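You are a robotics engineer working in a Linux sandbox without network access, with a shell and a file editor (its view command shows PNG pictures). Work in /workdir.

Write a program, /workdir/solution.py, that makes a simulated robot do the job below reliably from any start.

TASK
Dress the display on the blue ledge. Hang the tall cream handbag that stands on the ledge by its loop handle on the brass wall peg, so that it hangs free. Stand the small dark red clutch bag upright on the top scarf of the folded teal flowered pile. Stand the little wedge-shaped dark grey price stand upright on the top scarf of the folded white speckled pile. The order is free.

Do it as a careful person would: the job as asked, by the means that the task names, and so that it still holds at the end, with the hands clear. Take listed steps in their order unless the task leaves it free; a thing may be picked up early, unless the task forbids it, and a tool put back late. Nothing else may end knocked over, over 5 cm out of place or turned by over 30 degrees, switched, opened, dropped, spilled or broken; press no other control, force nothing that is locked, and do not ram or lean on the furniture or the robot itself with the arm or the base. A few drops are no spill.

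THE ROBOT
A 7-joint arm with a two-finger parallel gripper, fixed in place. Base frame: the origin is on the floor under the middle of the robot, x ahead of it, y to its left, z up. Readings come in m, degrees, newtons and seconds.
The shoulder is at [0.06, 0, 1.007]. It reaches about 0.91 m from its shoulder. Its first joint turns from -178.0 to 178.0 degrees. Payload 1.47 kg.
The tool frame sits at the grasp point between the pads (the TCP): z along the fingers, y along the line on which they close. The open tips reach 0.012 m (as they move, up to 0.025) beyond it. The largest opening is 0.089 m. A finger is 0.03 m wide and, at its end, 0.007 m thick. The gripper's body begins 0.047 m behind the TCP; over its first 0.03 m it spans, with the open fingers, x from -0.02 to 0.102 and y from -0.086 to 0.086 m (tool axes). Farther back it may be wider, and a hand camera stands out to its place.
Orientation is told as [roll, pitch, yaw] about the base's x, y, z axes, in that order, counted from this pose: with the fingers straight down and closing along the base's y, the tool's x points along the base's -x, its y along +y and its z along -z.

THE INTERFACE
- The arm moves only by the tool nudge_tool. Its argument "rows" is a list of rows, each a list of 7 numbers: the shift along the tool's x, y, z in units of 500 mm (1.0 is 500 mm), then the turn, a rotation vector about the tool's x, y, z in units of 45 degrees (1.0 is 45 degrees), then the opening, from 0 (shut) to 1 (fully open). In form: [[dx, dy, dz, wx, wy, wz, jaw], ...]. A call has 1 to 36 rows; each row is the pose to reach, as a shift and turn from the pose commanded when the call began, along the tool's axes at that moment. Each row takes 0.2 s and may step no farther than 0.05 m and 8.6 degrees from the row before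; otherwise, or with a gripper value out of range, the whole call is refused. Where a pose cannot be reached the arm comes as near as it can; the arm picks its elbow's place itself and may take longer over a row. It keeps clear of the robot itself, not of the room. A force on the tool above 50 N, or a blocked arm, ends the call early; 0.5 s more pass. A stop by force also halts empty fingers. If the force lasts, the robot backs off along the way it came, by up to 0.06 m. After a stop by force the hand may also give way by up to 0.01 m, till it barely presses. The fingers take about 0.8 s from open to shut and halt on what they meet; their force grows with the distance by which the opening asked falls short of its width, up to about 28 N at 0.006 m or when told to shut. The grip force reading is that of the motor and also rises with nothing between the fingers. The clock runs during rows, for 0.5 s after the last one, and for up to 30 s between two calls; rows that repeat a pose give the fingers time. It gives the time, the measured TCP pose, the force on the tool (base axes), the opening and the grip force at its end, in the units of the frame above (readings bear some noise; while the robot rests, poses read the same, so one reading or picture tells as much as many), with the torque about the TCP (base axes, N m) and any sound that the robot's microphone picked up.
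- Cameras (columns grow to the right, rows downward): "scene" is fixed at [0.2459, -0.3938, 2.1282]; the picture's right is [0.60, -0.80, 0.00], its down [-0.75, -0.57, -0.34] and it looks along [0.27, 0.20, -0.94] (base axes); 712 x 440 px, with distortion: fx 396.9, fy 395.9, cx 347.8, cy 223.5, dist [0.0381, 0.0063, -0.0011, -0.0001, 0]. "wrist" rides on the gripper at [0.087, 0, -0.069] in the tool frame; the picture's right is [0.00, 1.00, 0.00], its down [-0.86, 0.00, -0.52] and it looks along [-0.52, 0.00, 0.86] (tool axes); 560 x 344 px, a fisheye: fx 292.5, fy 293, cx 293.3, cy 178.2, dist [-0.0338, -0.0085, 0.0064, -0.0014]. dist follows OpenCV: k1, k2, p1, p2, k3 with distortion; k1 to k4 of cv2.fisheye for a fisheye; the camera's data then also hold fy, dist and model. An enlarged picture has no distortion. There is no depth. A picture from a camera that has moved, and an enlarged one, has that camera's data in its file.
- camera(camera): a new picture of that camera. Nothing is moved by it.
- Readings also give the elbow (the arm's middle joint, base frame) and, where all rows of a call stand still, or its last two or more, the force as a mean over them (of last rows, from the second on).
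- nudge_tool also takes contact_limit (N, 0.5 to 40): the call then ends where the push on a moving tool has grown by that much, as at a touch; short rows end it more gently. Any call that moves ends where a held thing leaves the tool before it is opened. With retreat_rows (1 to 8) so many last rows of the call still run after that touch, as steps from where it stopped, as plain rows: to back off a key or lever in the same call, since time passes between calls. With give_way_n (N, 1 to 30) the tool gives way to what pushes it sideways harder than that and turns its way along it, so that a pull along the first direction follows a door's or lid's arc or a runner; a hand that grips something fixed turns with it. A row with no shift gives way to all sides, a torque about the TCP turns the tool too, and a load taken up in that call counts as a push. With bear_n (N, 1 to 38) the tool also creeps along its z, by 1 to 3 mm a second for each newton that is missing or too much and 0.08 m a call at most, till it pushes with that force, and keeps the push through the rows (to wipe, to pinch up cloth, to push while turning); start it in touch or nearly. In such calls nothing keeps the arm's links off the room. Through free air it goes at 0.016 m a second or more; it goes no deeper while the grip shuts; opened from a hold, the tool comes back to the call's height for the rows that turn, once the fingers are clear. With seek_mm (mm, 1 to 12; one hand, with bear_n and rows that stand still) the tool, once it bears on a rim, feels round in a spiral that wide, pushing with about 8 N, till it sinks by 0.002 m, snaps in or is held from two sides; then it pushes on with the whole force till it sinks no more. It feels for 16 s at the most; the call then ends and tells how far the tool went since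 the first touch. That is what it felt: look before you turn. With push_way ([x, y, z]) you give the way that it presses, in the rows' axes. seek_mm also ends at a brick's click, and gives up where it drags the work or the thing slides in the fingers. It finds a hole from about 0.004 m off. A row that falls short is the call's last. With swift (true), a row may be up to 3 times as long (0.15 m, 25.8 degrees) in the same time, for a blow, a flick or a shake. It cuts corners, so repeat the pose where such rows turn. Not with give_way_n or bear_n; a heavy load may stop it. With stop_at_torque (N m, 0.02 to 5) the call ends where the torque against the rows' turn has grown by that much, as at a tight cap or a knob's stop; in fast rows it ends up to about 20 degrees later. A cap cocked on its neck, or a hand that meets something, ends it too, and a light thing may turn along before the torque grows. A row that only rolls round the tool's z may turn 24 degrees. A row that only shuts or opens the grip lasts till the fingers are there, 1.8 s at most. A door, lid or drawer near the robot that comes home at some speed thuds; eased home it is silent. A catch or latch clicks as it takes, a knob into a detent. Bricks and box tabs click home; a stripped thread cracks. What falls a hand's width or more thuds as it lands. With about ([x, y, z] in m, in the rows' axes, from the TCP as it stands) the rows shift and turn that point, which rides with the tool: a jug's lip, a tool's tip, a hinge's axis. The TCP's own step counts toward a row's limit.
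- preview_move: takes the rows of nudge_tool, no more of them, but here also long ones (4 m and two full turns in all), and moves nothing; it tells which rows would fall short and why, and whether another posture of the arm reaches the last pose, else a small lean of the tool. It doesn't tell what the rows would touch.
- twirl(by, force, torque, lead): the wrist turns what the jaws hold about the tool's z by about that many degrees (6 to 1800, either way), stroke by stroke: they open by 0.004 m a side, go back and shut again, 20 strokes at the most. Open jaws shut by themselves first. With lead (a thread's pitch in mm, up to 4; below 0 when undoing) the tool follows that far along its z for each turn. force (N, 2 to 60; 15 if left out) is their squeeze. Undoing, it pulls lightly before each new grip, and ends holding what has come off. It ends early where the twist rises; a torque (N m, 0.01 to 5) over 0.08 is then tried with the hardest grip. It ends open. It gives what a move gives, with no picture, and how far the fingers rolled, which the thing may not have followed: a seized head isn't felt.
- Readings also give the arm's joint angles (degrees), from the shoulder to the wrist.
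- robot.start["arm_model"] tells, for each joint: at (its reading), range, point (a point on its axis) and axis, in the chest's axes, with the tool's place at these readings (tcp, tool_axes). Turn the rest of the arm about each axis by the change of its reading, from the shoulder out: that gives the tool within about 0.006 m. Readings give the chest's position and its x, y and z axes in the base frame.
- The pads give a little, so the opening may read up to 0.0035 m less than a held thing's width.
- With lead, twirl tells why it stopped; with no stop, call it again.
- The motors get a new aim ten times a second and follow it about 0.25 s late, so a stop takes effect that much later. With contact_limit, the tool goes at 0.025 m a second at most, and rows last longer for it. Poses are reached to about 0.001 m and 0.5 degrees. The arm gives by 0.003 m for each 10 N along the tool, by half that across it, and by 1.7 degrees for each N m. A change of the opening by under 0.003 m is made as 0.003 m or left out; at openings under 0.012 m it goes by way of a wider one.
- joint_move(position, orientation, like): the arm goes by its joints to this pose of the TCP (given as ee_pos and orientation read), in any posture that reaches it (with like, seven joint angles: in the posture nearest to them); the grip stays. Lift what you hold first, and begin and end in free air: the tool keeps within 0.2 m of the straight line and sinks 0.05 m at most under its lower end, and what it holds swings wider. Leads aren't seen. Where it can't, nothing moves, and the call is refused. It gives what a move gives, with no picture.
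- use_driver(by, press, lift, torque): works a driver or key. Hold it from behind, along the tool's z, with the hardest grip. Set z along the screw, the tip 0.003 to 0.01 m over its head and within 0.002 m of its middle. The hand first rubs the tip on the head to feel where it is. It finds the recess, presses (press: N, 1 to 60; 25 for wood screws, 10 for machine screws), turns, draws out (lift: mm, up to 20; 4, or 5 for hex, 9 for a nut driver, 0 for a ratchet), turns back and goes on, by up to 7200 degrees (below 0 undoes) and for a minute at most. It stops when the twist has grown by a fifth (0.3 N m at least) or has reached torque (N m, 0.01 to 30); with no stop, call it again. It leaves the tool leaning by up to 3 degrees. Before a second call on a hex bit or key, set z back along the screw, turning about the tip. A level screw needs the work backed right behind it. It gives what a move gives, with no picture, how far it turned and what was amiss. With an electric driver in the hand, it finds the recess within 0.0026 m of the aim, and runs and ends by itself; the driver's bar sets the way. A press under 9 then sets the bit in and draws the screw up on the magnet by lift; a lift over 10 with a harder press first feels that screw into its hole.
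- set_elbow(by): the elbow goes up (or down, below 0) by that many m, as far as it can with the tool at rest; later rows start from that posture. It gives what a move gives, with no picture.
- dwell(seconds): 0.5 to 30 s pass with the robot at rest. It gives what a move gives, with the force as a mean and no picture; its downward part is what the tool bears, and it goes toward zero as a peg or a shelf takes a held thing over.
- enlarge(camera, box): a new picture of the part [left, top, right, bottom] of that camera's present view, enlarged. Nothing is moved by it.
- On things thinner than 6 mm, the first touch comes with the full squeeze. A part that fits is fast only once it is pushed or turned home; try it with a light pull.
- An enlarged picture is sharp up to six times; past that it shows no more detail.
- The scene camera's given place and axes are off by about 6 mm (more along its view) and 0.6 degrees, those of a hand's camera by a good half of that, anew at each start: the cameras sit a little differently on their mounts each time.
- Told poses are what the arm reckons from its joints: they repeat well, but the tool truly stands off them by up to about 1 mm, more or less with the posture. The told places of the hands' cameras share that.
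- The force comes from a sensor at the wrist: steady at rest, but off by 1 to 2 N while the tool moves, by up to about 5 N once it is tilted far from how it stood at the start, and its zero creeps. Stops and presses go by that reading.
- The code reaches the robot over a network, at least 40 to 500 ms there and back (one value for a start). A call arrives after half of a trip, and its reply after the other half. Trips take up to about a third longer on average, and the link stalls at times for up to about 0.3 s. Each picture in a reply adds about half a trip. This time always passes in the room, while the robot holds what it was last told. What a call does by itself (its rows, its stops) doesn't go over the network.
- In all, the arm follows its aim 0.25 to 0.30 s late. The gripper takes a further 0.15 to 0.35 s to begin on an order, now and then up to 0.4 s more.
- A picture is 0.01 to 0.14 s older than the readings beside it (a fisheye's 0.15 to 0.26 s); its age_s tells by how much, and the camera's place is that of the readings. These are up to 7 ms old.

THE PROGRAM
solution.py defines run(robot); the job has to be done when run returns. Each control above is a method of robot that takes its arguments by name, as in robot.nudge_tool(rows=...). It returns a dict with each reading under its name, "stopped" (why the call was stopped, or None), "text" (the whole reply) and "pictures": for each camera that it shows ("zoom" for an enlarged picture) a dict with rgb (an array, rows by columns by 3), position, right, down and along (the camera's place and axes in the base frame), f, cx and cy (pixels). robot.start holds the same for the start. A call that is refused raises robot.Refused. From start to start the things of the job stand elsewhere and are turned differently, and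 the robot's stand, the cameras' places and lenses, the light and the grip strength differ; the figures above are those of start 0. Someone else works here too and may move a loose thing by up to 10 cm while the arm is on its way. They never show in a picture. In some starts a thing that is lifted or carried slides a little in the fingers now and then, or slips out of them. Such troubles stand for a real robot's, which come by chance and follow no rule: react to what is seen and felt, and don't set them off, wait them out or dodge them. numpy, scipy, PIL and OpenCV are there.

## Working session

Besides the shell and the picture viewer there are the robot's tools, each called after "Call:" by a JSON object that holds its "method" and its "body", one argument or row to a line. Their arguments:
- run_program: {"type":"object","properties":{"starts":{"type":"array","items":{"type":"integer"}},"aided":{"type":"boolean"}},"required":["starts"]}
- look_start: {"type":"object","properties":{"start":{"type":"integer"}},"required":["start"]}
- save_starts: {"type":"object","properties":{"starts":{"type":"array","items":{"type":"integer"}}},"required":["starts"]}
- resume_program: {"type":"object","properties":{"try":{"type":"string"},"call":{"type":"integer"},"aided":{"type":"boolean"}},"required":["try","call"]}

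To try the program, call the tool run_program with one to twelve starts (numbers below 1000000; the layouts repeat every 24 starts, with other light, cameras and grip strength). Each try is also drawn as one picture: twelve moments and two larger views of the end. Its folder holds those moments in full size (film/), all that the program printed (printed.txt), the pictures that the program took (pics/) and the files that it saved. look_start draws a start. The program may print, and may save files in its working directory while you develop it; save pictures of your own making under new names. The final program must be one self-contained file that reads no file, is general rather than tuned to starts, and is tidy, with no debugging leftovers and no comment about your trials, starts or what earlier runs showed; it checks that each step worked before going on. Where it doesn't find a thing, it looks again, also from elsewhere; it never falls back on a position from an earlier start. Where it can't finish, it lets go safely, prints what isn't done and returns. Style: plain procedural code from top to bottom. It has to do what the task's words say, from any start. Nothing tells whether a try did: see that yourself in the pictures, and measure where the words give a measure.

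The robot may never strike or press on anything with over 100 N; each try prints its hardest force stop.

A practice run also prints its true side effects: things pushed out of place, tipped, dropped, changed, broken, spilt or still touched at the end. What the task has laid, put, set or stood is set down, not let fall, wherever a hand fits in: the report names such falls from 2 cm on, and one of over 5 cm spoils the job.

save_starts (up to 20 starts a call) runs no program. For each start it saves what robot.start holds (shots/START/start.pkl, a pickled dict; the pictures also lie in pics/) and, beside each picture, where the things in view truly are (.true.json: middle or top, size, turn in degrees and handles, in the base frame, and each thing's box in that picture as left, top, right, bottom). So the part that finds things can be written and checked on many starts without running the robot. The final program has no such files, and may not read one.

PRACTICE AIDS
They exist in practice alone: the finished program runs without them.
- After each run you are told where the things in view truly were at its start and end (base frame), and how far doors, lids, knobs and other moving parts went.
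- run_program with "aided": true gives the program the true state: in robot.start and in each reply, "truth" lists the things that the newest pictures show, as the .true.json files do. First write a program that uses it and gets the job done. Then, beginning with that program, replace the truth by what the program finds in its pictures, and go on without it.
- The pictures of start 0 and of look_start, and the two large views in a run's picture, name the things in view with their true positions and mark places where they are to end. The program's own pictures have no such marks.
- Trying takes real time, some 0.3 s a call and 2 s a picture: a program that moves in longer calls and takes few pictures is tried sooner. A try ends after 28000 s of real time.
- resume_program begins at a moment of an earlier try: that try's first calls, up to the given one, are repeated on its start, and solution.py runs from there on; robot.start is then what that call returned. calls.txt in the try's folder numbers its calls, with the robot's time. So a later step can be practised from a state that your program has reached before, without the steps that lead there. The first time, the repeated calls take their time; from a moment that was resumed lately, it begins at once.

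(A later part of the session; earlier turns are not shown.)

```bash
cd /workdir && cat src/c_move.py src/e_job.py
```

```text
# ---------------------------------------------------------------- moving

def command(control, **arguments):
    state["now"] = getattr(state["robot"], control)(**arguments)
    state["bumps"] += "passed its limit" in (state["now"]["stopped"] or "")
    return state["now"]


def travel(path, opening, pace=0.65, **options):
    """Run from where the hand is along hand poses, easing in and out. Tells whether it got to the end."""
    path = np.vstack([hand_now(), path])
    steps = np.diff(path, axis=0)
    effort = np.maximum(np.linalg.norm(steps[:, :3], axis=1) / 0.044, np.abs(steps[:, 3:]).sum(1) / (7.5 * DEG)) / pace
    effort = np.r_[0, np.cumsum(effort + 1e-6)]
    share = np.linspace(0, 1, int(1.5 * effort[-1]) + 2)[1:]
    hands = np.transpose([np.interp(share ** 2 * (3 - 2 * share) * effort[-1], effort, column) for column in path.T])
    for part in np.array_split(hands, (len(hands) + 35) // 36):
        place, axes = tool_frame(state["now"])
        turns = Rotation.from_matrix(axes.T @ hand_axes(part)).as_rotvec() / (45 * DEG)
        rows = np.c_[(part[:, :3] - place) @ axes / 0.5, turns, np.full(len(part), opening / FULL_OPENING)]
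        if command("nudge_tool", rows=rows.tolist(), **options)["stopped"]:
            return False
        if np.linalg.norm(hand_now()[:3] - part[-1, :3]) > 0.008:
            return False
    return True


def set_jaws(opening):
    return command("nudge_tool", rows=[[0, 0, 0, 0, 0, 0, opening / FULL_OPENING]] * 2)


def take_posture(hand, q):
    orientation = Rotation.from_matrix(hand_axes(hand) * [-1, 1, -1]).as_euler("xyz", degrees=True)
    if np.abs(joints_now() - q).max() > 4 * DEG:
        try:
            command("joint_move", position=hand[:3].tolist(), orientation=orientation.tolist(), like=(q / DEG).tolist())
        except state["robot"].Refused:
            return False
    return np.abs(joints_now() - q).max() < 12 * DEG



# ---------------------------------------------------------------- finding the things

# Hand poses for pictures, in the ledge's frame: (x, y, z, heading, lean in degrees).
SURVEY = [(0.0, -0.44, 0.4, -30, 42), (0.0, -0.38, 0.43, 32, 48), (-0.02, -0.22, 0.42, 30, 85), (0.03, 0.0, 0.5, 10, 68),
          (-0.04, -0.06, 0.46, 15, 46), (0.03, -0.2, 0.42, -5, 48)]
STANDING = (1, 1, 0, 12, 0, 0)
FALLEN = (1, 1, 0.7, 5, 1, 4)
FALLEN_ROLLS = {"handbag": (20, 35, 55, 90), "clutch": (98,)}
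FREE = {"rack": (1, 1, 0, 0, 0, 0), "peg": (1, 1, 1, 0, 0, 0)}
TALL = ("handbag", "clutch", "rack")
GOOD_FIT = {"handbag": 0.22, "clutch": 0.28, "stand": 0.45, "teal": 0.17, "white": 0.3, "dark scarf": 0.2, "rack": 0.13, "peg": 0.25}
CAMERA_PLACE = np.array([0.087, 0, -0.069])
CAMERA_ALONG = np.array([-0.52, 0, 0.86])


def look():
    return make_view(state["robot"].camera(camera="wrist")["pictures"]["wrist"], state["now"])


def play(name, pose):
    """Which parameters of a thing's pose are free, and by how much."""
    return FREE.get(name, STANDING if upright(pose) else FALLEN)


def grid(pose, xs, ys, zs):
    return to_base(pose, np.stack(np.meshgrid(xs, ys, zs), -1).reshape(-1, 3))


def resting_places(name):
    """Where a thing's foot may be: on the ledge, on a scarf or under the peg."""
    things = state["things"]
    if name == "peg":
        return grid(things["ledge"], [0.425 - PEG_LENGTH], np.arange(-0.24, 0.22, 0.006), np.arange(0.3, 0.55, 0.006))
    places = grid(things["ledge"], np.arange(0.01, 0.42, 0.012), np.arange(-0.73, 0.22, 0.012), [0])
    if name not in SUPPORT:
        return places
    for scarf in [scarf for scarf in PILE_HEIGHT if scarf in things]:
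        inside = (np.abs(to_local(things[scarf], places)[:, :2]) < BOXES[scarf][0][1:4:2]).all(1)
        places[inside, 2] += PILE_HEIGHT[scarf]
    if name == "handbag" and "peg" in things:
        places = np.vstack([places, grid(things["peg"], np.arange(0, 0.14, 0.01), [0], [HANGING])])
    return places


def past(views, name):
    """The views with the parts left out that the tall things, other than the named one, take up."""
    result = []
    for view in views:
        seen = view["seen"].copy()
        for other in [other for other in TALL if other != name and other in state["things"]]:
            for part in PARTS[other]:
                corners = to_base(state["things"][other], np.concatenate(part))
                corners = corners[unit(corners - view["position"]) @ view["axes"][2] > 0.1]
                if len(corners) > 2:
                    cv2.fillConvexPoly(seen, cv2.convexHull(np.int32(np.column_stack(project(view, corners)))), 0)
        result.append(dict(view, seen=seen))
    return result


def find(name, views):
    """A thing's pose in some pictures, upright or fallen toward its -y, or None."""
    places = resting_places(name)
    if name == "stand":
        return find_stand(views, places)
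    if name not in TALL:
        views = past(views, name)
    turns = state["things"]["ledge"][None] * [0, 0, 0, 1, 0, 0] if name in FREE else stances(name, 0)
    pose, fit = search(name, views, places, turns, FREE.get(name, STANDING))
    for roll in FALLEN_ROLLS.get(name, ()) if fit < 2 * GOOD_FIT[name] else ():
        other, other_fit = search(name, views, places, stances(name, roll), FALLEN)
        if other_fit > fit + 0.05 and not upright(other):
            pose, fit = other, other_fit
    if fit > GOOD_FIT[name] and (name != "peg" or sum(fit_at(name, pose, view)[0] > 0.15 for view in views) > 1):
        return pose
    return None


def find_stand(views, places):
    """The price stand can fade into the ledge and has the dark scarf's colour, so a weak fit is checked from close by."""
    turns, on_scarf = stances("stand", 0), on_dark_scarf(places)
    pose, fit = search("stand", past(views, "stand"), places[~on_scarf], turns, STANDING)
    if fit > 0.57 and not on_dark_scarf(pose[:3]):
        return pose
    spots = [(pose, 0.6)] if fit > 0.35 else []
    if on_scarf.any():
        spots.append((state["things"]["dark scarf"], 0.53))
    for spot, needed in spots:
        close = look_closely(spot)
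        if close:
            views += close
            near = places[np.argsort(np.linalg.norm(places - spot[:3], axis=1))[:250]]
            pose, fit = search("stand", past(close, "stand"), near, turns, STANDING)
            if fit > needed:
                return pose
    return None


def look_closely(pose):
    """Up to three pictures of a place from close by."""
    views, way_out = [], np.arctan2(pose[1], pose[0])
    go_home(FULL_OPENING)
    for turn, lean, height in ((-35, 35, 0.11), (0, 20, 0.11), (35, 35, 0.11), (20, 45, 0.15), (-20, 45, 0.15), (0, 40, 0.2)):
        if len(views) < 3 and go(np.array([*pose[:2], pose[2] + height, way_out + turn * DEG, lean * DEG, 0]), FULL_OPENING):
            views.append(look())
    return views


def fit_at(name, pose, view):
    """How well a picture shows a thing within a few mm of a pose, and the share of it in sight."""
    fits, shares = match(name, pose + state["dice"].uniform(-0.005, 0.005, (60, 6)) * play(name, pose), view, 0.004)
    return fits.max(), np.median(shares)


def still_there(name):
    """Whether a thing stands where it was found, by a new picture. A doubt that a survey has since laid is not raised again."""
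    pose = state["things"][name]
    fit, share = fit_at(name, pose, look())
    if fit > 1.1 * GOOD_FIT[name] or share < 0.25 or any(np.abs(doubt - pose[:3]).max() < 0.01 for doubt in state["doubts"]):
        return True
    state["doubts"].append(pose[:3])
    return False


def survey():
    """Look the ledge over from several sides and bring the things' poses up to date. Returns the names not seen."""
    things, views = state["things"], []
    for x, y, z, heading, lean in SURVEY:
        hand = np.r_[to_base(things["ledge"], [x, y, z]), things["ledge"][3] + heading * DEG, lean * DEG, 0]
        if go(hand + state["dice"].uniform(-0.015, 0.015, 6) * [1, 1, 0.5, 4, 4, 0], FULL_OPENING):
            views.append(look())
    first = "peg" not in things
    if first:
        views += state["start views"]
        things["ledge"] = fit_ledge(views, things["ledge"])[0]
    covered = [SUPPORT[name] for name in SUPPORT if name in things and over_support(name)]
    fixed = covered + [name for name in FREE if name in things]
    names = [name for name in ("rack", "peg", "teal", "white", "handbag", "clutch", "dark scarf", "stand") if name not in fixed]
    found = {}
    for name in names:
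        pose = find(name, views)
        if pose is not None:
            things[name] = found[name] = pose
    if "clutch" in found and upright(found["clutch"]):
        found["clutch"] = max((found["clutch"], found["clutch"] + [0, 0, 0, np.pi, 0, 0]),
                              key=lambda pose: tag_shown(pose, past(views, "clutch")))
    sharp = {name: pose for name, pose in found.items() if name in TALL or not on_dark_scarf(pose[:3])}
    things.update(adjust(sharp, views, {name: play(name, pose) for name, pose in sharp.items()}, first))
    return [name for name in names if name not in found]


def over_support(name):
    things = state["things"]
    return SUPPORT[name] in things and np.linalg.norm(things[name][:2] - things[SUPPORT[name]][:2]) < 0.13


def in_place(name):
    """Whether a thing was last seen upright at its goal."""
    things = state["things"]
    if name not in things or SUPPORT[name] not in things or not upright(things[name]):
        return False
    x, y, z = to_local(things[SUPPORT[name]], things[name][:3])
    if name == "handbag":
        return x > -0.005 and abs(y) < 0.03 and abs(z - HANGING) < 0.02
    return abs(x) < 0.032 and abs(y) < 0.028 and abs(z - PILE_HEIGHT[SUPPORT[name]]) < 0.008


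# ---------------------------------------------------------------- handling

def go(hand, opening):
    """Bring the empty hand to a pose through free air, if need be by way of the home pose. Tells whether it got there."""
    (home, postures), balls = state["home"], tool_balls(opening)
    way = route(joints_now(), hand_now(), hand, balls, state["things"])
    if way:
        return travel(way[0], opening)
    for posture in postures:
        way = route(posture, home, hand, balls, state["things"])
        if way:
            return go_home(opening) and take_posture(home, posture) and travel(way[0], opening)
    return False


def go_home(opening):
    """Back to the home pose with the elbow up; the last part goes by the joints. Tells whether it got there."""
    (home, postures), balls, room = state["home"], tool_balls(opening), without(state["things"], "robot")
    for _ in range(6):
        if np.abs(joints_now() - postures[0]).max() < 4 * DEG:
            return True
        for share in (1, 0.7, 0.4, 0):
            way = route(joints_now(), hand_now(), home + (share - 1) * (home - hand_now()), balls, state["things"])
            if way and room_left(line(way[1], postures[0], 12)[0], balls, room).min() > (0 if share == 1 else 0.25):
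                if travel(way[0], opening) and take_posture(home, postures[0]):
                    return True
                break
        edge_out(opening)
    return False


def edge_out(opening):
    """A short guarded step that gains room and leads toward the home pose."""
    paths = line(hand_now(), hand_now() + state["dice"].uniform(-0.04, 0.04, (200, 6)) * [1, 1, 1, 4, 3, 0], 5)
    costs = judge(joints_now(), paths, tool_balls(opening), state["things"], True)[0]
    costs += 3 * np.linalg.norm(paths[:, -1, :3] - state["home"][0][:3], axis=1)
    travel(paths[np.argmin(costs)], opening, 0.4, contact_limit=4)


def holding():
    return state["now"]["opening"] > 0.003


def approach(name, path, opening):
    """Run along a path to a thing, with a look at it from the last place that has it in view. Tells whether all is well."""
    pose, axes = state["things"][name], hand_axes(path)
    sight = to_base(pose, [0, 0, 0.7 * BOXES[name][-1][5]]) - path[:, :3] - axes @ CAMERA_PLACE
    last = max(np.flatnonzero((unit(sight) * (axes @ CAMERA_ALONG)).sum(1) > np.cos(24 * DEG)), default=len(path) - 1)
    return travel(path[:last + 1], opening) and still_there(name) and travel(path[last:], opening)


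def pick_up(name, way):
    """Go to a thing, make sure that it has not been moved meanwhile and grip it. Returns the load, or None."""
    pose, opening, choice = state["things"][name], APPROACH_OPENING[name], way["choice"]
    grasp = grasp_pose(pose, pose[3] + choice[0], choice)
    if not approach(name, way["path"], opening):
        return None
    if travel([grasp], opening, contact_limit=5) and (name == "handbag" or still_there(name)):
        if HELD_OPENING[name][0] < set_jaws(0)["opening"] < HELD_OPENING[name][1]:
            return name, held_pose(name, pose, choice[0]), grasp
        set_jaws(opening)
    travel(way["path"][-1:], opening, 0.4)
    return None


def carry(load, hand):
    """Bring a load to a hand pose. Tells whether it got there, still held."""
    for _ in range(6):
        way = carry_route(joints_now(), hand_now(), hand, load)
        if way and travel(way[0], 0, 0.45):
            return holding()
        set_jaws(0)
        if not holding():
            return False
    return False


def lower(depth):
    """Lower a load till something bears it. Tells whether that happened."""
    target = shifted(hand_now(), up=-depth)
    while not travel([target], 0, 0.3, contact_limit=3.5) and holding():
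        if "left the tool" not in (state["now"]["stopped"] or ""):
            return True
    return False


def thread(before, over):
    """Pass the handle's loop over the peg and lower it onto it, trying to either side if it meets the tip."""
    for aside in (0, 0.008, -0.008):
        offset = np.r_[thing_axes(state["things"]["peg"])[:, 1] * aside, 0, 0, 0]
        travel([before + offset], 0, 0.3)
        if holding() and travel([over + offset], 0, contact_limit=3):
            if lower(THREAD_DROP):
                return True
            if holding():
                travel([over + offset], 0, 0.3)
        if not holding():
            return False
        travel([before + offset], 0, 0.3)
    return False


def load_pose(load):
    """Where a load is now, if it has stayed put in the fingers."""
    _, pose, grasp = load
    hand = hand_now()
    turn = hand_axes(hand) @ hand_axes(grasp).T
    return np.r_[hand[:3] + turn @ (pose[:3] - grasp[:3]), Rotation.from_matrix(turn @ thing_axes(pose)).as_euler("ZYX")]


def let_go(load):
    """Open the fingers as far as needed and draw the hand back."""
    name = load[0]
    state["things"][name] = load_pose(load)
    opening = min(state["now"]["opening"] + 0.028, FULL_OPENING)
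    if not holding():  # it slipped out and lies somewhere below
        state["things"][name][2], opening = LEDGE_HEIGHT, 0
    set_jaws(opening)
    travel([shifted(hand_now(), *RETREAT[name])], opening, 0.4)


def make_move(way):
    """Take a thing to a planned place; if that fails, it is put back where it stood."""
    name = way["name"]
    load = pick_up(name, way)
    if load is None:
        return
    poses = set_down_poses(name, way["goal"], way["choice"])
    lifted = shifted(load[2], up=LIFT[name])
    travel([lifted], 0, 0.3)
    there = holding() and carry(load, poses[0])
    if there:
        there = still_there("peg") and thread(*poses[:2]) if on_peg(name, way["goal"]) else lower(LIFT[name] + 0.012)
    if not there and holding():
        carry(load, lifted)
        lower(0.15)
    let_go(load)


def make_shift(way):
    """Raise a fallen bag about the edge of its base, or press on the price stand and tow it; then let go."""
    name, hands, opening = way["name"], way["hands"], way["opening"]
    if not approach(name, way["path"], opening):
        return
    travel(hands[:1], opening, contact_limit=5)
    if np.linalg.norm(hand_now()[:3] - hands[0, :3]) < 0.008:
        if name == "stand":
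            travel(hands[1:], opening, 0.25, bear_n=5, push_way=(-hand_axes(hands[0])[2]).tolist())
            state["things"][name] = goal_pose(name, way["goal"])
        elif set_jaws(0) and holding():
            travel(hands[1:], 0, 0.35)
            lower(0.03)
            state["things"][name] = goal_pose(name, way["goal"])
        set_jaws(opening)
    travel([shifted(hand_now(), 0, 0.006), shifted(hand_now(), -0.06, 0.006)], opening, 0.25)


def run(robot):
    start = robot.start
    state.clear()
    state.update({"robot": robot, "now": start, "dice": np.random.default_rng(0), "camera fault": np.zeros(6),
                  "doubts": [], "dead ends": 0, "bumps": 0})
    learn_arm(start)
    views = [make_view(start["pictures"][camera], start) for camera in ("wrist", "scene")]
    state["start views"] = views[:1]
    state["things"] = {"robot": np.zeros(6), "ledge": find_ledge(views)}
    home, postures = state["home"] = home_pose()
    go_home(FULL_OPENING)

    todo, idle = list(SUPPORT), 0
    for rounds_left in range(14, -1, -1):
        unseen = survey()
        todo = [name for name in SUPPORT if name in unseen or not in_place(name)]
        at_home = go_home(FULL_OPENING)
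        if not todo or not rounds_left or idle == 3 or state["bumps"] > 1:
            break
        way = at_home and next_move([name for name in todo if not {name, SUPPORT[name]} & set(unseen)])
        idle = 0 if way else idle + 1
        if way and take_posture(home, postures[way["posture"]]):
            (make_shift if "hands" in way else make_move)(way)
            go_home(state["now"]["opening"])
    print("Not done: " + ", ".join(todo) if todo else "The display is dressed.")
```

```bash
cd /workdir && cat src/d_see.py; cat src/x_log.py; cat build.sh; cat exp.py; ls ex; cat ex/clutch1.py
```

```text
# ---------------------------------------------------------------- seeing

def surface(rings):
    """The edges of the closed surface through rings of points: middle, vector and the normals of the two faces."""
    rings = np.array(rings, float)
    rings = np.concatenate([rings[:1] * 0 + rings[0].mean(0), rings, rings[:1] * 0 + rings[-1].mean(0)])
    beside = np.roll(rings, -1, 1)
    normals = unit(np.cross(beside[1:] - rings[:-1], rings[1:] - beside[:-1]))
    edges = np.concatenate([np.stack(group, 2).reshape(-1, 4, 3) for group in (
        (rings[1:-1], beside[1:-1], normals[:-1], normals[1:]),
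        (rings[1:-2], rings[2:-1], normals[1:-1], np.roll(normals[1:-1], 1, 1)))])
    longest = np.ptp(rings.reshape(-1, 3), axis=0).max() / 9
    pieces = []
    for a, b, first, second in edges:
        count = int(np.ceil(np.linalg.norm(b - a) / longest))
        pieces += [(a + (b - a) * (k + 0.5) / count, (b - a) / count, first, second) for k in range(count)]
    return np.array(pieces)


def stack(levels):
    """Level rings with cut corners, from rows of (z, half length, half width, corner cut)."""
    return [[(sx * (a - cx * cut), sy * (b - cy * cut), z) for sx, sy, cx, cy in (
        (1, 1, 0, 1), (1, 1, 1, 0), (-1, 1, 1, 0), (-1, 1, 0, 1), (-1, -1, 0, 1), (-1, -1, 1, 0), (1, -1, 1, 0), (1, -1, 0, 1))]
        for z, a, b, cut in levels]


def slab(a, b, height):
    return [[(a, b, z), (-a, b, z), (-a, -b, z), (a, -b, z)] for z in (0, height)]


def rod(start, end, radius):
    start, end = np.array(start, float), np.array(end, float)
    side = unit(np.cross(end - start, (0.3, 1, 0.2)))
    ring = spin(unit(end - start), np.arange(10) * np.pi / 5) @ side * radius
    return [start + ring, end + ring]


def strap():
    """Cross sections along the handbag's handle, which is half an ellipse."""
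    rings = []
    for angle in np.linspace(0, np.pi, 11):
        cos, sin = np.cos(angle), np.sin(angle)
        middle = np.array([0.0312 * cos, 0, 0.272 + (HANDLE_TOP - HANDLE_STRAP / 2 - 0.272) * sin])
        out = unit(np.array([cos / 0.0312, 0, sin / 0.077])) * HANDLE_STRAP / 2
        rings.append([middle + a * out + (0, b, 0) for a, b in ((1, 0.002), (-1, 0.002), (-1, -0.002), (1, -0.002))])
    return rings


def finger(side):
    """Cross sections along the end of an open finger, in the tool frame."""
    sections = [(-0.022, 0.015, 0.053), (0.001, 0.015, 0.053), (0.009, 0.015, 0.0515), (0.012, 0.0125, 0.0515)]
    return [[(x, side * y, z) for x, y in ((a, b), (-a, b), (-a, 0.0445), (a, 0.0445))[::side]] for z, a, b in sections]


PARTS = {
    "handbag": [stack([(0, 0.091, 0.034, 0.012), (0.04, 0.096, 0.038, 0.014), (0.12, 0.093, 0.035, 0.013),
                       (0.2, 0.081, 0.025, 0.01), (0.269, 0.06, 0.012, 0.005)]), strap()],
    "clutch": [stack([(0, 0.084, 0.031, 0.01), (0.02, 0.086, 0.033, 0.01), (0.06, 0.077, 0.026, 0.009), (0.1, 0.054, 0.01, 0.004)])],
    "stand": [[[(x, 0.0297, 0), (x, 0, 0.032), (x, -0.0297, 0)] for x in (-0.033, 0.033)]],
    "teal": [slab(0.086, 0.066, 0.04)],
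    "white": [slab(0.065, 0.055, 0.02)],
    "dark scarf": [slab(0.075, 0.075, 0.008)],
    "rack": [np.add(stack([(0.087, 0.053, 0.019, 0.001), (0.23, 0.052, 0.017, 0.001), (0.258, 0.051, 0.006, 0.001)]), (-0.087, 0, 0)),
             rod((0, 0, 0), (0, 0, 0.008), 0.036)],
    "peg": [rod((0, 0, 0), (PEG_LENGTH, 0, 0), PEG_RADIUS)],
    "fingers": [finger(1), finger(-1)],
}
OUTLINE = {name: np.concatenate([surface(part) for part in parts]) for name, parts in PARTS.items()}
CORE = {name: OUTLINE[name][::len(OUTLINE[name]) // 24, 0] * 0.65 + 0.35 * np.mean(parts[0], (0, 1))
        for name, parts in PARTS.items()}
SLOPES = np.array([[(x, side * 0.0297 * (1 - up), 0.032 * up) for x in np.linspace(-0.027, 0.027, 5) for up in np.linspace(0.14, 0.86, 4)]
                   for side in (1, -1)])
SLOPE_NORMALS = unit(np.array([(0, 0.032, 0.0297), (0, -0.032, 0.0297)]))


def project(view, points):
    """Column and row of base points in a picture."""
    x, y, z = np.moveaxis((points - view["position"]) @ view["axes"].T, -1, 0)
    k = view.get("dist", np.zeros(5))
    if view.get("model") == "fisheye":
        radius = np.hypot(x, y) + 1e-9
        angle = np.arctan2(radius, z)
        square = np.minimum(angle, 1.3) ** 2
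        scale = angle / radius * (1 + square * (k[0] + square * (k[1] + square * (k[2] + square * k[3]))))
    else:
        z = np.maximum(z, 1e-3)
        square = np.minimum((x * x + y * y) / (z * z), 2)
        scale = (1 + square * (k[0] + square * (k[1] + square * k[4]))) / z
    return x * scale * view["f"] + view["cx"], y * scale * view.get("fy", view["f"]) + view["cy"]


def sample(view, image, points):
    """The values of an image at base points; zero outside it."""
    shape = points.shape[:-1]
    count = int(np.prod(shape))
    columns, rows = [np.resize(np.float32(v).ravel(), (count // 1000 + 1, 1000)) for v in project(view, points)]
    values = cv2.remap(image, columns, rows, cv2.INTER_LINEAR)
    return values.reshape(-1, *image.shape[2:])[:count].reshape(*shape, *image.shape[2:])


def above(values, level, softness):
    return 0.5 + 0.5 * np.tanh((values - level) / softness)


def colour_maps(rgb):
    """For each thing: how much each pixel looks like it, and a map that steps up by about 1 across its outline.

    Colours count against the furniture's blue in the same picture, which takes out the light and the cast."""
    log = np.log(cv2.GaussianBlur(np.float32(rgb), (0, 0), 0.7) + 10)
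    colour = np.dstack([log[..., 0] - log[..., 2], log[..., 1] - (log[..., 0] + log[..., 2]) / 2, log.mean(2)])
    blue = colour[::3, ::3].reshape(-1, 3)
    blue = blue[blue[:, 2] > 3.6]
    blue = blue[blue[:, 0] < np.median(blue[:, 0])]
    warm, green, light = np.moveaxis(colour - np.float32([*np.median(blue[:, :2], 0), np.percentile(blue[:, 2], 80)]), 2, 0)
    slopes = np.gradient(cv2.GaussianBlur(colour, (0, 0), 1.2), axis=(0, 1))
    smooth = above(0.07, np.linalg.norm(np.dstack(slopes), axis=2), 0.035)
    plain = above(0.13, np.abs(green - 0.04), 0.04)
    other = np.maximum(above(warm, 0.3, 0.1), above(np.abs(green), 0.11, 0.04))
    cream = above(warm, 0.33, 0.1) * above(0.9, warm, 0.1) * plain * above(light, -1.0, 0.2)
    red = above(0.3 * warm - green, 0.22, 0.1) * above(-0.05, green, 0.05) * above(0, light, 0.2)
    brass = above(warm, 0.45, 0.15) * above(green, 0.04, 0.05)
    fiery = above(warm, 0.8, 0.2)
    grey = above(warm, 0.11, 0.05) * above(0.75, warm, 0.1) * plain
    white = above(warm, 0.22, 0.08) * plain * above(light, 0.05, 0.15)
    dark = grey * above(-0.15, light, 0.2)
    teal = np.minimum(cv2.GaussianBlur(above(green, 0.12, 0.04), (0, 0), 6) * 4, 1)
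    flowered = cv2.morphologyEx(above(np.abs(green - 0.02), 0.11, 0.04), cv2.MORPH_CLOSE, np.ones((9, 9), np.uint8))
    maps = {"handbag": (cream, cream), "clutch": (red, red), "peg": (brass, brass), "rack": (fiery, fiery),
            "stand": (grey * smooth * above(light, -1.05, 0.15) * above(0.5, light, 0.2), 3 * warm, 4 * green, 2 * light),
            "facets": (grey * above(0.5, light, 0.2), warm, 1.5 * green, light),
            "teal": (teal, flowered), "white": (white, white), "dark scarf": (dark, np.maximum(dark, other)),
            "fingers": (plain, -1.5 * light), "ledge": (1 - other, 3 * light - 3 * warm)}
    return {name: np.dstack(layers).astype(np.float32) for name, layers in maps.items()}


def contrast(inner, outer):
    """The step between two readings of a colour map. With several layers, a difference of any kind counts."""
    steps = inner[..., 1:] - outer[..., 1:]
    return steps[..., 0] if steps.shape[-1] == 1 else np.linalg.norm(steps, axis=-1)


def mount(view):
    """Put a wrist picture's camera where it truly sits on the hand."""
    axes, fault = view["tool"][1], state["camera fault"]
    view["position"] = view["told"][0] + axes @ fault[:3]
    view["axes"] = view["told"][1] @ Rotation.from_rotvec(axes @ fault[3:]).as_matrix().T


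def make_view(picture, reading):
    """A picture with its colour maps, and with what the robot itself hides marked as unseen."""
    view = dict(picture, position=np.array(picture["position"]), tool=tool_frame(reading),
                axes=np.array([picture["right"], picture["down"], picture["along"]]))
    view["told"] = view["position"], view["axes"]
    view["on hand"] = np.linalg.norm(view["position"] - view["tool"][0]) < 0.15
    if view["on hand"]:
        mount(view)
    view["maps"] = colour_maps(picture["rgb"])
    seen = np.uint8(cv2.blur(picture["rgb"].max(2), (9, 9)) > 9)
    seen[:2], seen[-2:], seen[:, :2], seen[:, -2:] = 0, 0, 0, 0
    balls = tool_balls(reading["opening"])
    centres = ball_centres(np.array([reading["joint angles"]]) * DEG, balls)[0]
    for centre, radius in zip(centres, np.r_[ARM_BALLS[:, 4], balls[:, 3]] + (0.005 if view["on hand"] else 0.015)):
        way = centre - view["position"]
        if way @ view["axes"][2] > radius:
            rim = centre + spin(unit(way), np.arange(12) * np.pi / 6) @ unit(np.cross(way, view["axes"][0])) * radius
            cv2.fillConvexPoly(seen, np.int32(np.clip(project(view, rim), -3000, 3000)).T.copy(), 0)
    view["seen"] = np.float32(seen)
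    return view


def silhouette(name, poses, view, creases=False):
    """Points on a thing's outline as a camera sees it: their pose's number, place, way outward, length and pixel size."""
    middle, vector, first, second = OUTLINE[name].transpose(1, 0, 2)
    axes = thing_axes(poses)
    eye = ((view["position"] - poses[:, :3])[:, None] @ axes)[:, 0]
    facing = [eye @ normal.T > (middle * normal).sum(1) for normal in (first, second)]
    which, edge = np.nonzero(facing[0] | facing[1] if creases else facing[0] != facing[1])
    sight = middle[edge] - eye[which]
    distance = np.linalg.norm(sight, axis=1)
    out = np.cross(vector[edge], sight)
    length = np.linalg.norm(out, axis=1) / distance ** 2 * view["f"]
    out = unit(out) * np.sign((out * (first + second)[edge]).sum(1, keepdims=True))
    points, out = np.einsum("nij,knj->kni", axes[which], np.stack([middle[edge], out]))
    return which, points + poses[which, :3], out, length, distance / view["f"]


def match(name, poses, view, gap):
    """For poses of a thing: how well its outline and colour fit a picture (up to 1), and the share of it in sight.

    The picture is read at the given distance to either side of the outline."""
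    if name == "stand" and on_dark_scarf(poses[:, :3]).mean() > 0.5:
        return match_facets(poses, view, gap)
    image = view["maps"][name]
    which, points, out, length, pixel = silhouette(name, poses, view)
    out = out * np.maximum(gap, 2 * pixel)[:, None]
    probes = np.stack([points - out, points + out])
    inner, outer = sample(view, image, probes)
    seen = length * sample(view, view["seen"], probes).min(0)
    step = np.tanh(1.5 * contrast(inner, outer))
    total, shown, fit = [np.bincount(which, values, len(poses)) for values in (length, seen, seen * step)]
    core = CORE[name] @ thing_axes(poses).transpose(0, 2, 1) + poses[:, None, :3]
    visible = sample(view, view["seen"], core) + 1e-3
    colour = (sample(view, image, core)[..., 0] * visible).sum(1) / visible.sum(1)
    return fit / (shown + 1e-9) * (0.15 + 0.85 * colour), shown / (total + 1e-9)


def on_dark_scarf(places):
    scarf = state["things"].get("dark scarf", np.zeros(6))
    return np.abs(to_local(scarf, places)[..., :2]).max(-1) < 0.08


def match_facets(poses, view, gap):
    """Like match, for the price stand against its own colour: there it shows only by its straight edges and even slopes."""
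    image, axes = view["maps"]["facets"], thing_axes(poses)
    which, points, out, length, pixel = silhouette("stand", poses, view, True)
    along, size = unit(np.cross(out, points - view["position"])), np.maximum(0.8 * gap, 1.5 * pixel)[:, None]
    probes = np.array([[points + size * (a * out + b * along) for b in (1, -1)] for a in (1, -1)])
    values, seen = sample(view, image, probes)[..., 1:], length * sample(view, view["seen"], probes).min((0, 1))
    across, beside = [np.linalg.norm(np.diff(values, axis=axis), axis=-1).min((0, 1)) for axis in (0, 1)]
    step = np.maximum(across - beside, 0) / (across + beside + 0.04)
    total, shown, fit = [np.bincount(which, weights, len(poses)) for weights in (length, seen, seen * step)]
    slopes = np.einsum("nij,fkj->nfki", axes, SLOPES) + poses[:, None, None, :3]
    values = sample(view, image, slopes)
    even = values[..., 0] / (1 + ((values - np.median(values, 2, keepdims=True))[..., 1:] ** 2).sum(3) / 0.15 ** 2)
    facing = (unit(view["position"] - slopes) * np.einsum("nij,fj->nfi", axes, SLOPE_NORMALS)[:, :, None]).sum(3)
    weights = np.maximum(facing, 0) * sample(view, view["seen"], slopes)
    return 1.9 * fit / (shown + 1e-9) * (even * weights).sum((1, 2)) / (weights.sum((1, 2)) + 0.1), shown / (total + 1e-9)


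def match_all(name, poses, views, gap):
    fits, shares = np.transpose([match(name, poses, view, gap) for view in views], (1, 0, 2))
    return (fits * shares).sum(0) / (shares.sum(0) + 0.25)


def climb(score, start, spread, generations=10):
    """The best parameters near a start, by drawing trials and narrowing in on the best ones."""
    elite = np.array([start], float)
    spread = np.array(spread, float)
    for _ in range(generations):
        trials = np.vstack([elite[:1], elite.mean(0) + spread * state["dice"].standard_normal((48, len(spread)))])
        scores = score(trials)
        elite = trials[np.argsort(-scores)[:8]]
        spread = 0.4 * spread + 0.65 * elite.std(0)
    return elite[0], scores.max()


def refine(name, pose, views, free, gaps=(0.006, 0.003)):
    """Fit a thing's pose to pictures, coarse to fine. free gives each parameter's play per metre of the gap."""
    for gap in gaps:
        pose, score = climb(lambda poses: match_all(name, poses, views, gap), pose, np.multiply(free, 1.3 * gap), 7)
    return pose, score


def edge_offsets(name, pose, view, reach):
    """How a thing's edges in a picture lie off its outline, looked for up to reach pixels away.

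    Gives the offsets in pixels, their weights, and their rates of change with the pose and with the camera's fault."""
    _, points, out, length, pixel = silhouette(name, pose[None], view)
    shifts = np.arange(-reach - 1, reach + 1.1, 0.5)
    probes = points + np.multiply.outer(shifts, out * pixel[:, None])
    values = sample(view, view["maps"][name], probes)
    shifts, steps = shifts[1:-1], contrast(values[:-2], values[2:])
    peaks = np.maximum(steps - 0.6 * steps.max(0), 0) + 1e-9
    offsets = shifts @ peaks / peaks.sum(0)
    weights = np.sqrt(length) * np.clip(4 * steps.max(0) - 0.25, 0, 1) / (1 + (2 * offsets / reach) ** 4)
    if name != "fingers":
        weights *= sample(view, view["seen"], probes).min(0)
    moves = np.array([to_base(pose + 1e-5 * change, to_local(pose, points)) - points for change in np.eye(6)]) / 1e-5
    by_camera = -np.c_[out @ view["tool"][1], np.cross(points - view["position"], out) @ view["tool"][1]]
    return offsets, weights, (moves * out).sum(2).T / pixel[:, None], by_camera / pixel[:, None]


def adjust(poses, views, free, calibrate=False):
    """Move things' poses till their outlines lie on the edges in wrist pictures; free tells which parameters may move.

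    To calibrate, the camera's fault is fitted along with them, and the open fingers count as a known thing."""
    poses = dict(poses)
    for reach in (7, 5, 4, 3, 3, 3):
        play = np.r_[np.repeat([0.003, 0.006], 3) * calibrate, np.ravel([free[name] for name in poses]) * 0.01]
        normal, pull = np.eye(len(play)), np.zeros(len(play))
        pull[:6] = -state["camera fault"] / (play[:6] + 1e-9) * calibrate
        for view in views:
            fingers = np.r_[view["tool"][0], Rotation.from_matrix(view["tool"][1]).as_euler("ZYX")]
            for k, (name, pose) in enumerate(list(poses.items()) + [("fingers", fingers)] * calibrate):
                offsets, weights, by_pose, by_camera = edge_offsets(name, pose, view, reach)
                rates = np.zeros((len(offsets), len(play) + 6))
                rates[:, :6], rates[:, 6 * k + 6:6 * k + 12] = by_camera, by_pose
                rates = rates[:, :-6] * play
                normal += 0.1 * (rates.T * weights) @ rates
                pull += 0.1 * (rates.T * weights) @ offsets
        change = (np.linalg.solve(normal, pull) * play).reshape(-1, 6)
        state["camera fault"] = state["camera fault"] + change[0]
        poses = {name: pose + step for (name, pose), step in zip(poses.items(), change[1:])}
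        for view in views:
            mount(view)
    return poses


def ledge_lines():
    """Points on the ledge's borders, and the way from each into its top."""
    lines = [((0, y, 0), (1, 0, 0)) for y in np.linspace(-0.72, 0.2, 32)]
    lines += [((x, -0.738, 0), (0, 1, 0)) for x in np.linspace(0.02, 0.4, 20)]
    lines += [((0.423, y, 0), (-1, 0, 0)) for y in np.linspace(-0.7, 0.2, 16)]
    lines += [((x, 0.235, 0), (0, -1, 0)) for x in np.linspace(0.08, 0.4, 12)]
    return np.transpose(lines, (1, 0, 2))


def match_ledge(poses, views, gap):
    """How well poses of the ledge fit: its top is blue, and lighter than what lies beyond its borders."""
    points, inward = ledge_lines()
    top = np.stack(np.meshgrid((0.27, 0.38), np.linspace(-0.7, 0.2, 8), 0), -1).reshape(-1, 3)
    local = np.vstack([points + gap * inward, points - gap * inward, top])
    places = local @ thing_axes(poses).transpose(0, 2, 1) + poses[:, None, :3]
    score = 0
    for view in views:
        values, seen = sample(view, view["maps"]["ledge"], places), sample(view, view["seen"], places)
        inner, outer, rest = np.split(values, [len(points), 2 * len(points)], 1)
        both = np.minimum(*np.split(seen[:, :2 * len(points)], 2, 1))
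        score += (np.tanh(np.abs(inner[..., 1] - outer[..., 1]) * 1.5) * inner[..., 0] * both).mean(1) + 0.3 * rest[..., 0].mean(1)
    return score / len(views)


def fit_ledge(views, pose):
    for gap in (0.016, 0.008):
        pose, score = climb(lambda poses: match_ledge(poses, views, gap), pose, np.array([1, 1.5, 0, 2, 0, 0]) * gap, 7)
    return pose, score


def find_ledge(views):
    """The ledge's pose, searched for all round the front of the robot.

    Its front edge runs on into the next bay, so the things that are on it tell which stretch is meant."""
    yaw, ahead, aside = np.reshape(np.meshgrid(np.arange(-100, 101, 4) * DEG, np.arange(0.28, 0.62, 0.025),
                                               np.arange(-0.25, 0.45, 0.04)), (3, -1))
    poses = np.zeros((len(yaw), 6))
    poses[:, 0], poses[:, 1] = ahead * np.cos(yaw) - aside * np.sin(yaw), ahead * np.sin(yaw) + aside * np.cos(yaw)
    poses[:, 2], poses[:, 3] = LEDGE_HEIGHT, yaw
    scores = np.concatenate([match_ledge(part, views, 0.025) for part in np.array_split(poses, 10)])
    pose = max([fit_ledge(views, pose) for pose in distinct(poses, scores, 8, 0.06)], key=lambda fit: fit[1])[0]
    strip = grid(pose, np.arange(0.05, 0.38, 0.012), np.arange(-1.3, 0.8, 0.012), [0])
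    shifts = np.arange(-0.5, 0.5, 0.01)
    poses = np.c_[grid(pose, [0], shifts, [0]), np.tile(pose[3:], (len(shifts), 1))]
    scores = match_ledge(poses, views, 0.012)
    for name in ("teal", "handbag"):
        along = to_local(pose, search(name, views, strip, stances(name, 0), STANDING)[0][:3])[1] - shifts
        scores += 0.15 * ((along > -0.68) & (along < 0.21))
    return fit_ledge(views, poses[np.argmax(scores)])[0]


def distinct(poses, scores, count, apart):
    """The best poses that differ from each other."""
    poses, best = poses[np.argsort(-scores)], []
    while len(poses) and len(best) < count:
        best.append(poses[0])
        offset = poses - poses[0]
        poses = poses[np.maximum(np.linalg.norm(offset[:, :3], axis=1), 0.05 * np.abs(offset[:, 3:]).max(1)) > apart]
    return best


def stances(name, roll):
    """Poses of a thing resting over the origin, rolled by some degrees and turned every way."""
    corners, poses = np.concatenate(PARTS[name][0]), []
    for yaw in np.arange(0, 360 if roll else 180, 15):
        pose = DEG * np.array([0, 0, 0, yaw, 0, roll])
        points = to_base(pose, corners)
        poses.append(pose - [*points[:, :2].mean(0), points[:, 2].min(), 0, 0, 0])
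    return np.array(poses)


def search(name, views, places, turns, free):
    """The best fit of a thing, and how good it is, among poses over the origin (turns) shifted to some places."""
    middle = to_base(turns[0], np.mean(PARTS[name][0], (0, 1)))
    probes = places[:, None] + middle + 0.007 * np.r_[np.eye(3), -np.eye(3)]
    seen = [sample(view, view["seen"], probes) for view in views]
    colour = sum(s * sample(view, view["maps"][name], probes)[..., 0] for s, view in zip(seen, views)) / (sum(seen) + 0.3)
    places = places[np.argsort(-colour.mean(1))[:700 if name == "stand" else 220]]
    poses = (np.c_[places, np.zeros((len(places), 3))][:, None] + turns).reshape(-1, 6)
    scores = np.concatenate([match_all(name, part, views, 0.007) for part in np.array_split(poses, len(poses) // 500 + 1)])
    return max([refine(name, pose, views, free) for pose in distinct(poses, scores, 6, 0.02)], key=lambda fit: fit[1])


def tag_shown(pose, views):
    """How far pictures speak for the clutch bag's price tag hanging where a pose has it, less what speaks against it."""
    patch = np.stack(np.meshgrid((0.02, 0.027, 0.034), -0.032, (0.04, 0.05, 0.06)), -1).reshape(-1, 3)
    points, total = to_base(pose, [patch * [1, 0.8, 1], patch * [-1, 1, 1]]), 0
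    for view in views:
        facing = unit(to_local(pose, view["position"]) - patch[4]) @ [0, -0.98, 0.2]
        plain, tag = sample(view, view["maps"]["clutch"], points)[..., 0].mean(1)
        total += max(facing - 0.15, 0) * sample(view, view["seen"], points).min() * plain * (0.6 * plain - tag)
    return total


import pickle as _pk, time as _tm
_F = open("log.txt", "w"); _T = {}; _V = []
def _log(*a): print("%6.1f" % state["now"]["clock"], *a, file=_F, flush=True)
def _p(p):
    L = state.get("things", {}).get("ledge", np.zeros(6))
    return "None" if p is None else "(%.3f %.3f %.3f|%.0f %.0f %.0f)" % (*to_local(L, p[:3]), wrap(p[3] - L[3]) / DEG, p[4] / DEG, p[5] / DEG)
def _truth(r):
    t = r.get("truth") or []
    for a in (t["things"] if isinstance(t, dict) else t):
        k = {"handbag": "handbag", "clutch bag": "clutch", "price stand": "stand"}.get(a["name"])
        if a["name"] == "folded scarf": k = "fs%.3f/%.2f" % (a["size"][0], a["centre"][2])
        if k:
            v = (a["centre"], a["yaw"], a["tilt"])
            if k not in _T or np.abs(np.subtract(_T[k][0], v[0])).max() > 0.0025 or abs(_T[k][2] - v[2]) > 2 or abs(_T[k][1] - v[1]) > 3:
                if k in _T or k in SUPPORT: _log("      TRUE", k, np.round(to_local(state["things"]["ledge"], v[0]), 3).tolist(), round(wrap(v[1] * DEG - state["things"]["ledge"][3]) / DEG), v[2])
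                _T[k] = v
_command = command
def command(control, **k):
    r = _command(control, **k)
    snd = [l for l in r["text"].split("\n") if "sound" in l or "hear" in l]
    if r["stopped"] or snd or state.get("verbose"):
        _log("   ", control[:5], _p(hand_now()), "F", r["ft_force"], "op", r["opening"], (r["stopped"] or "")[:60], *snd)
    _truth(r)
    return r
def look():
    z = state["robot"].camera(camera="wrist"); _truth(z)
    _V.append({**state["now"], **z, "fault": state["camera fault"], "things": dict(state["things"])})
    return make_view(z["pictures"]["wrist"], state["now"])
def _wrap(f, show, verbose=None):
    g = globals()[f]
    def h(*a, **k):
        t0 = _tm.process_time()
        if verbose: state["verbose"] = True
        r = g(*a, **k)
        if verbose: state["verbose"] = False
        s = show(r, *a)
        if s: _log(f, s, "[%.0fs]" % (_tm.process_time() - t0) if _tm.process_time() - t0 > 3 else "")
        return r
    globals()[f] = h
_wrap("search", lambda r, n, v, *a: "%s %s %.2f" % (n, _p(r[0]), r[1]) if n in SUPPORT or r[1] < 1.3 * GOOD_FIT[n] else "")
_wrap("survey", lambda r: "unseen %s " % r + " ".join(n + _p(state["things"].get(n)) for n in [*SUPPORT, "peg"]))
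_wrap("plan", lambda r, n, *a: "%s %s" % (n, r and _p(goal_pose(n, r["goal"])) + " posture %d turn %.0f lean %.0f up %.2f heading %.0f cost %.1f" % (r["posture"], *r["choice"][:2] / DEG, r["choice"][5], (r["goal"][3] - state["things"]["ledge"][3]) / DEG, r["cost"])))
_wrap("pick_up", lambda r, n, *a: "%s %s %s op %s" % (n, bool(r), _p(state["things"][n]), state["now"]["opening"]))
_wrap("fit_at", lambda r, n, *a: "%s %.2f share %.2f" % (n, *r) if n != "peg" else "")
_wrap("tag_shown", lambda r, p, *a: "%s %.2f" % (_p(p), r))
_wrap("carry", lambda r, *a: "%s op %s" % (r, state["now"]["opening"]))
_wrap("thread", lambda r, *a: str(r))
_wrap("lower", lambda r, *a: str(r))
_wrap("edge_out", lambda r, *a: _p(hand_now()))
_wrap("route", lambda r, q, a, b, *c: "" if r else "NONE %s %s" % (_p(a), _p(b)))
_wrap("take_posture", lambda r, *a: "" if r else "FAILED")
_wrap("plan_shift", lambda r, n: "%s %s" % (n, r and "posture %d op %.3f %s -> %s thing %s cost %.1f" % (r["posture"], r["opening"], _p(r["hands"][0]), _p(r["hands"][-1]), _p(goal_pose(n, r["goal"])), r["cost"])))
_wrap("make_shift", lambda r, *a: "end", True)
_wrap("make_move", lambda r, *a: "end", True)
_run = run
def run(robot):
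    try: _run(robot)
    finally:
        _pk.dump({"start": robot.start, "views": _V, "things": state["things"], "fault": state["camera fault"]}, open("views.pkl", "wb"))
#!/bin/bash
cd /workdir; cat src/a_model.py src/b_plan.py src/c_move.py src/d_see.py src/e_job.py > solution.py
[ "$1" = final ] || cat src/x_log.py >> solution.py
python3 -m py_compile solution.py && wc -l solution.py
"""usage: exp.py RUN FILE : solution.py = sources + state of RUN + experiment FILE"""
import sys,pickle,numpy as np
run,f=sys.argv[1:3]
D=pickle.load(open(f'runs/{run}/views.pkl','rb')); s=D['start']
src=''.join(open('src/'+n).read() for n in ('a_model.py','b_plan.py','c_move.py','d_see.py','e_job.py','x_log.py'))
src+='''
_START=%r
_THINGS=%r
_FAULT=%r
def begin(robot):
    state.clear()
    state.update({"robot": robot, "now": robot.start, "dice": np.random.default_rng(0), "camera fault": np.array(_FAULT), "doubts": [], "dead ends": 0, "start views": []})
    learn_arm(_START); state["things"]={k:np.array(v) for k,v in _THINGS.items()}; state["home"]=home_pose()
def true(name):
    t=state["now"]["truth"]; t=t["things"] if isinstance(t,dict) else t
    return ([a for a in t if a["name"]=={"clutch":"clutch bag","stand":"price stand"}.get(name,name)]+[None])[0]
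def true_pose(name):
    a=true(name); return np.array([*a["centre"][:2],a["foot_top_z"][0],a["yaw"]*DEG,0,0])
'''%({k:(s[k].tolist() if hasattr(s[k],'tolist') else s[k]) for k in ('arm_model','chest position','chest axes')},{k:v.tolist() for k,v in (D['views'][int(sys.argv[3])] if len(sys.argv)>3 else D)['things'].items()},D['fault'].tolist())
src+=open(f).read()+'''
def run(robot):
    begin(robot)
    try: experiment()
    finally: _pk.dump({"start": _START, "views": _V, "things": state["things"], "fault": state["camera fault"]}, open("views.pkl", "wb"))
'''
open('solution.py','w').write(src)
clutch1.py
hand1.py
raise1.py
scarf1.py
tow1.py
def experiment():
    def rel():
        a=true("clutch"); h=hand_now(); return "%3.0f/%2d"%((h[2]-a["centre"][2])*1000,a["tilt"])
    p0=true_pose("clutch"); rng=np.random.default_rng(1)
    for z,lean in [(0.096,0),(0.096,7),(0.096,14),(0.096,21),(0.096,28),(0.104,14),(0.088,14)]*3:
        p=true_pose("clutch"); ahead=0.015*min(1,lean/20)*np.cos(lean*DEG)-0.023*np.sin(lean*DEG)+rng.uniform(-0.004,0.004)
        if true("clutch")["tilt"]>5: print("tipped"); return
        hd=wrap(p[3],np.pi)+rng.uniform(-3,3)*DEG
        g=np.array([p[0]+ahead*np.cos(hd),p[1]+ahead*np.sin(hd)+rng.uniform(-0.003,0.003),LEDGE_HEIGHT+z,hd,lean*DEG,0])
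        travel([np.r_[g[:2],LEDGE_HEIGHT+0.14,g[3:]]],0.082,0.6); ok=travel([g],0.082,contact_limit=5)
        r=set_jaws(0); s="z %.3f lean %2d ahead %6.3f stop %-8s op %.4f %s"%(z,lean,ahead,(r["stopped"] or "")[20:28],r["opening"],rel())
        if r["stopped"]: print(r["stopped"]); set_jaws(0)
        travel([shifted(g,up=0.025)],0,0.3); s+=" | lifted %.4f %s"%(state["now"]["opening"],rel())
        g[:2]=p0[:2]; g[3]=0
        for d in (0.03,-0.03,0): travel([shifted(g,up=0.025)+[d,0,0,0,0,0]],0,1)
        s+=" | shaken %.4f %s"%(state["now"]["opening"],rel())
        travel([shifted(g,up=-0.01)],0,0.3,contact_limit=3.5); s+=" down "+("SPIKE" if "passed" in (state["now"]["stopped"] or "") else "")
        if "SPIKE" in s: print(state["now"]["stopped"][:150])
        set_jaws(0.082); travel([np.r_[hand_now()[:2],LEDGE_HEIGHT+0.14,g[3:]]],0.082,0.6)
        _log("EXP",s)
```

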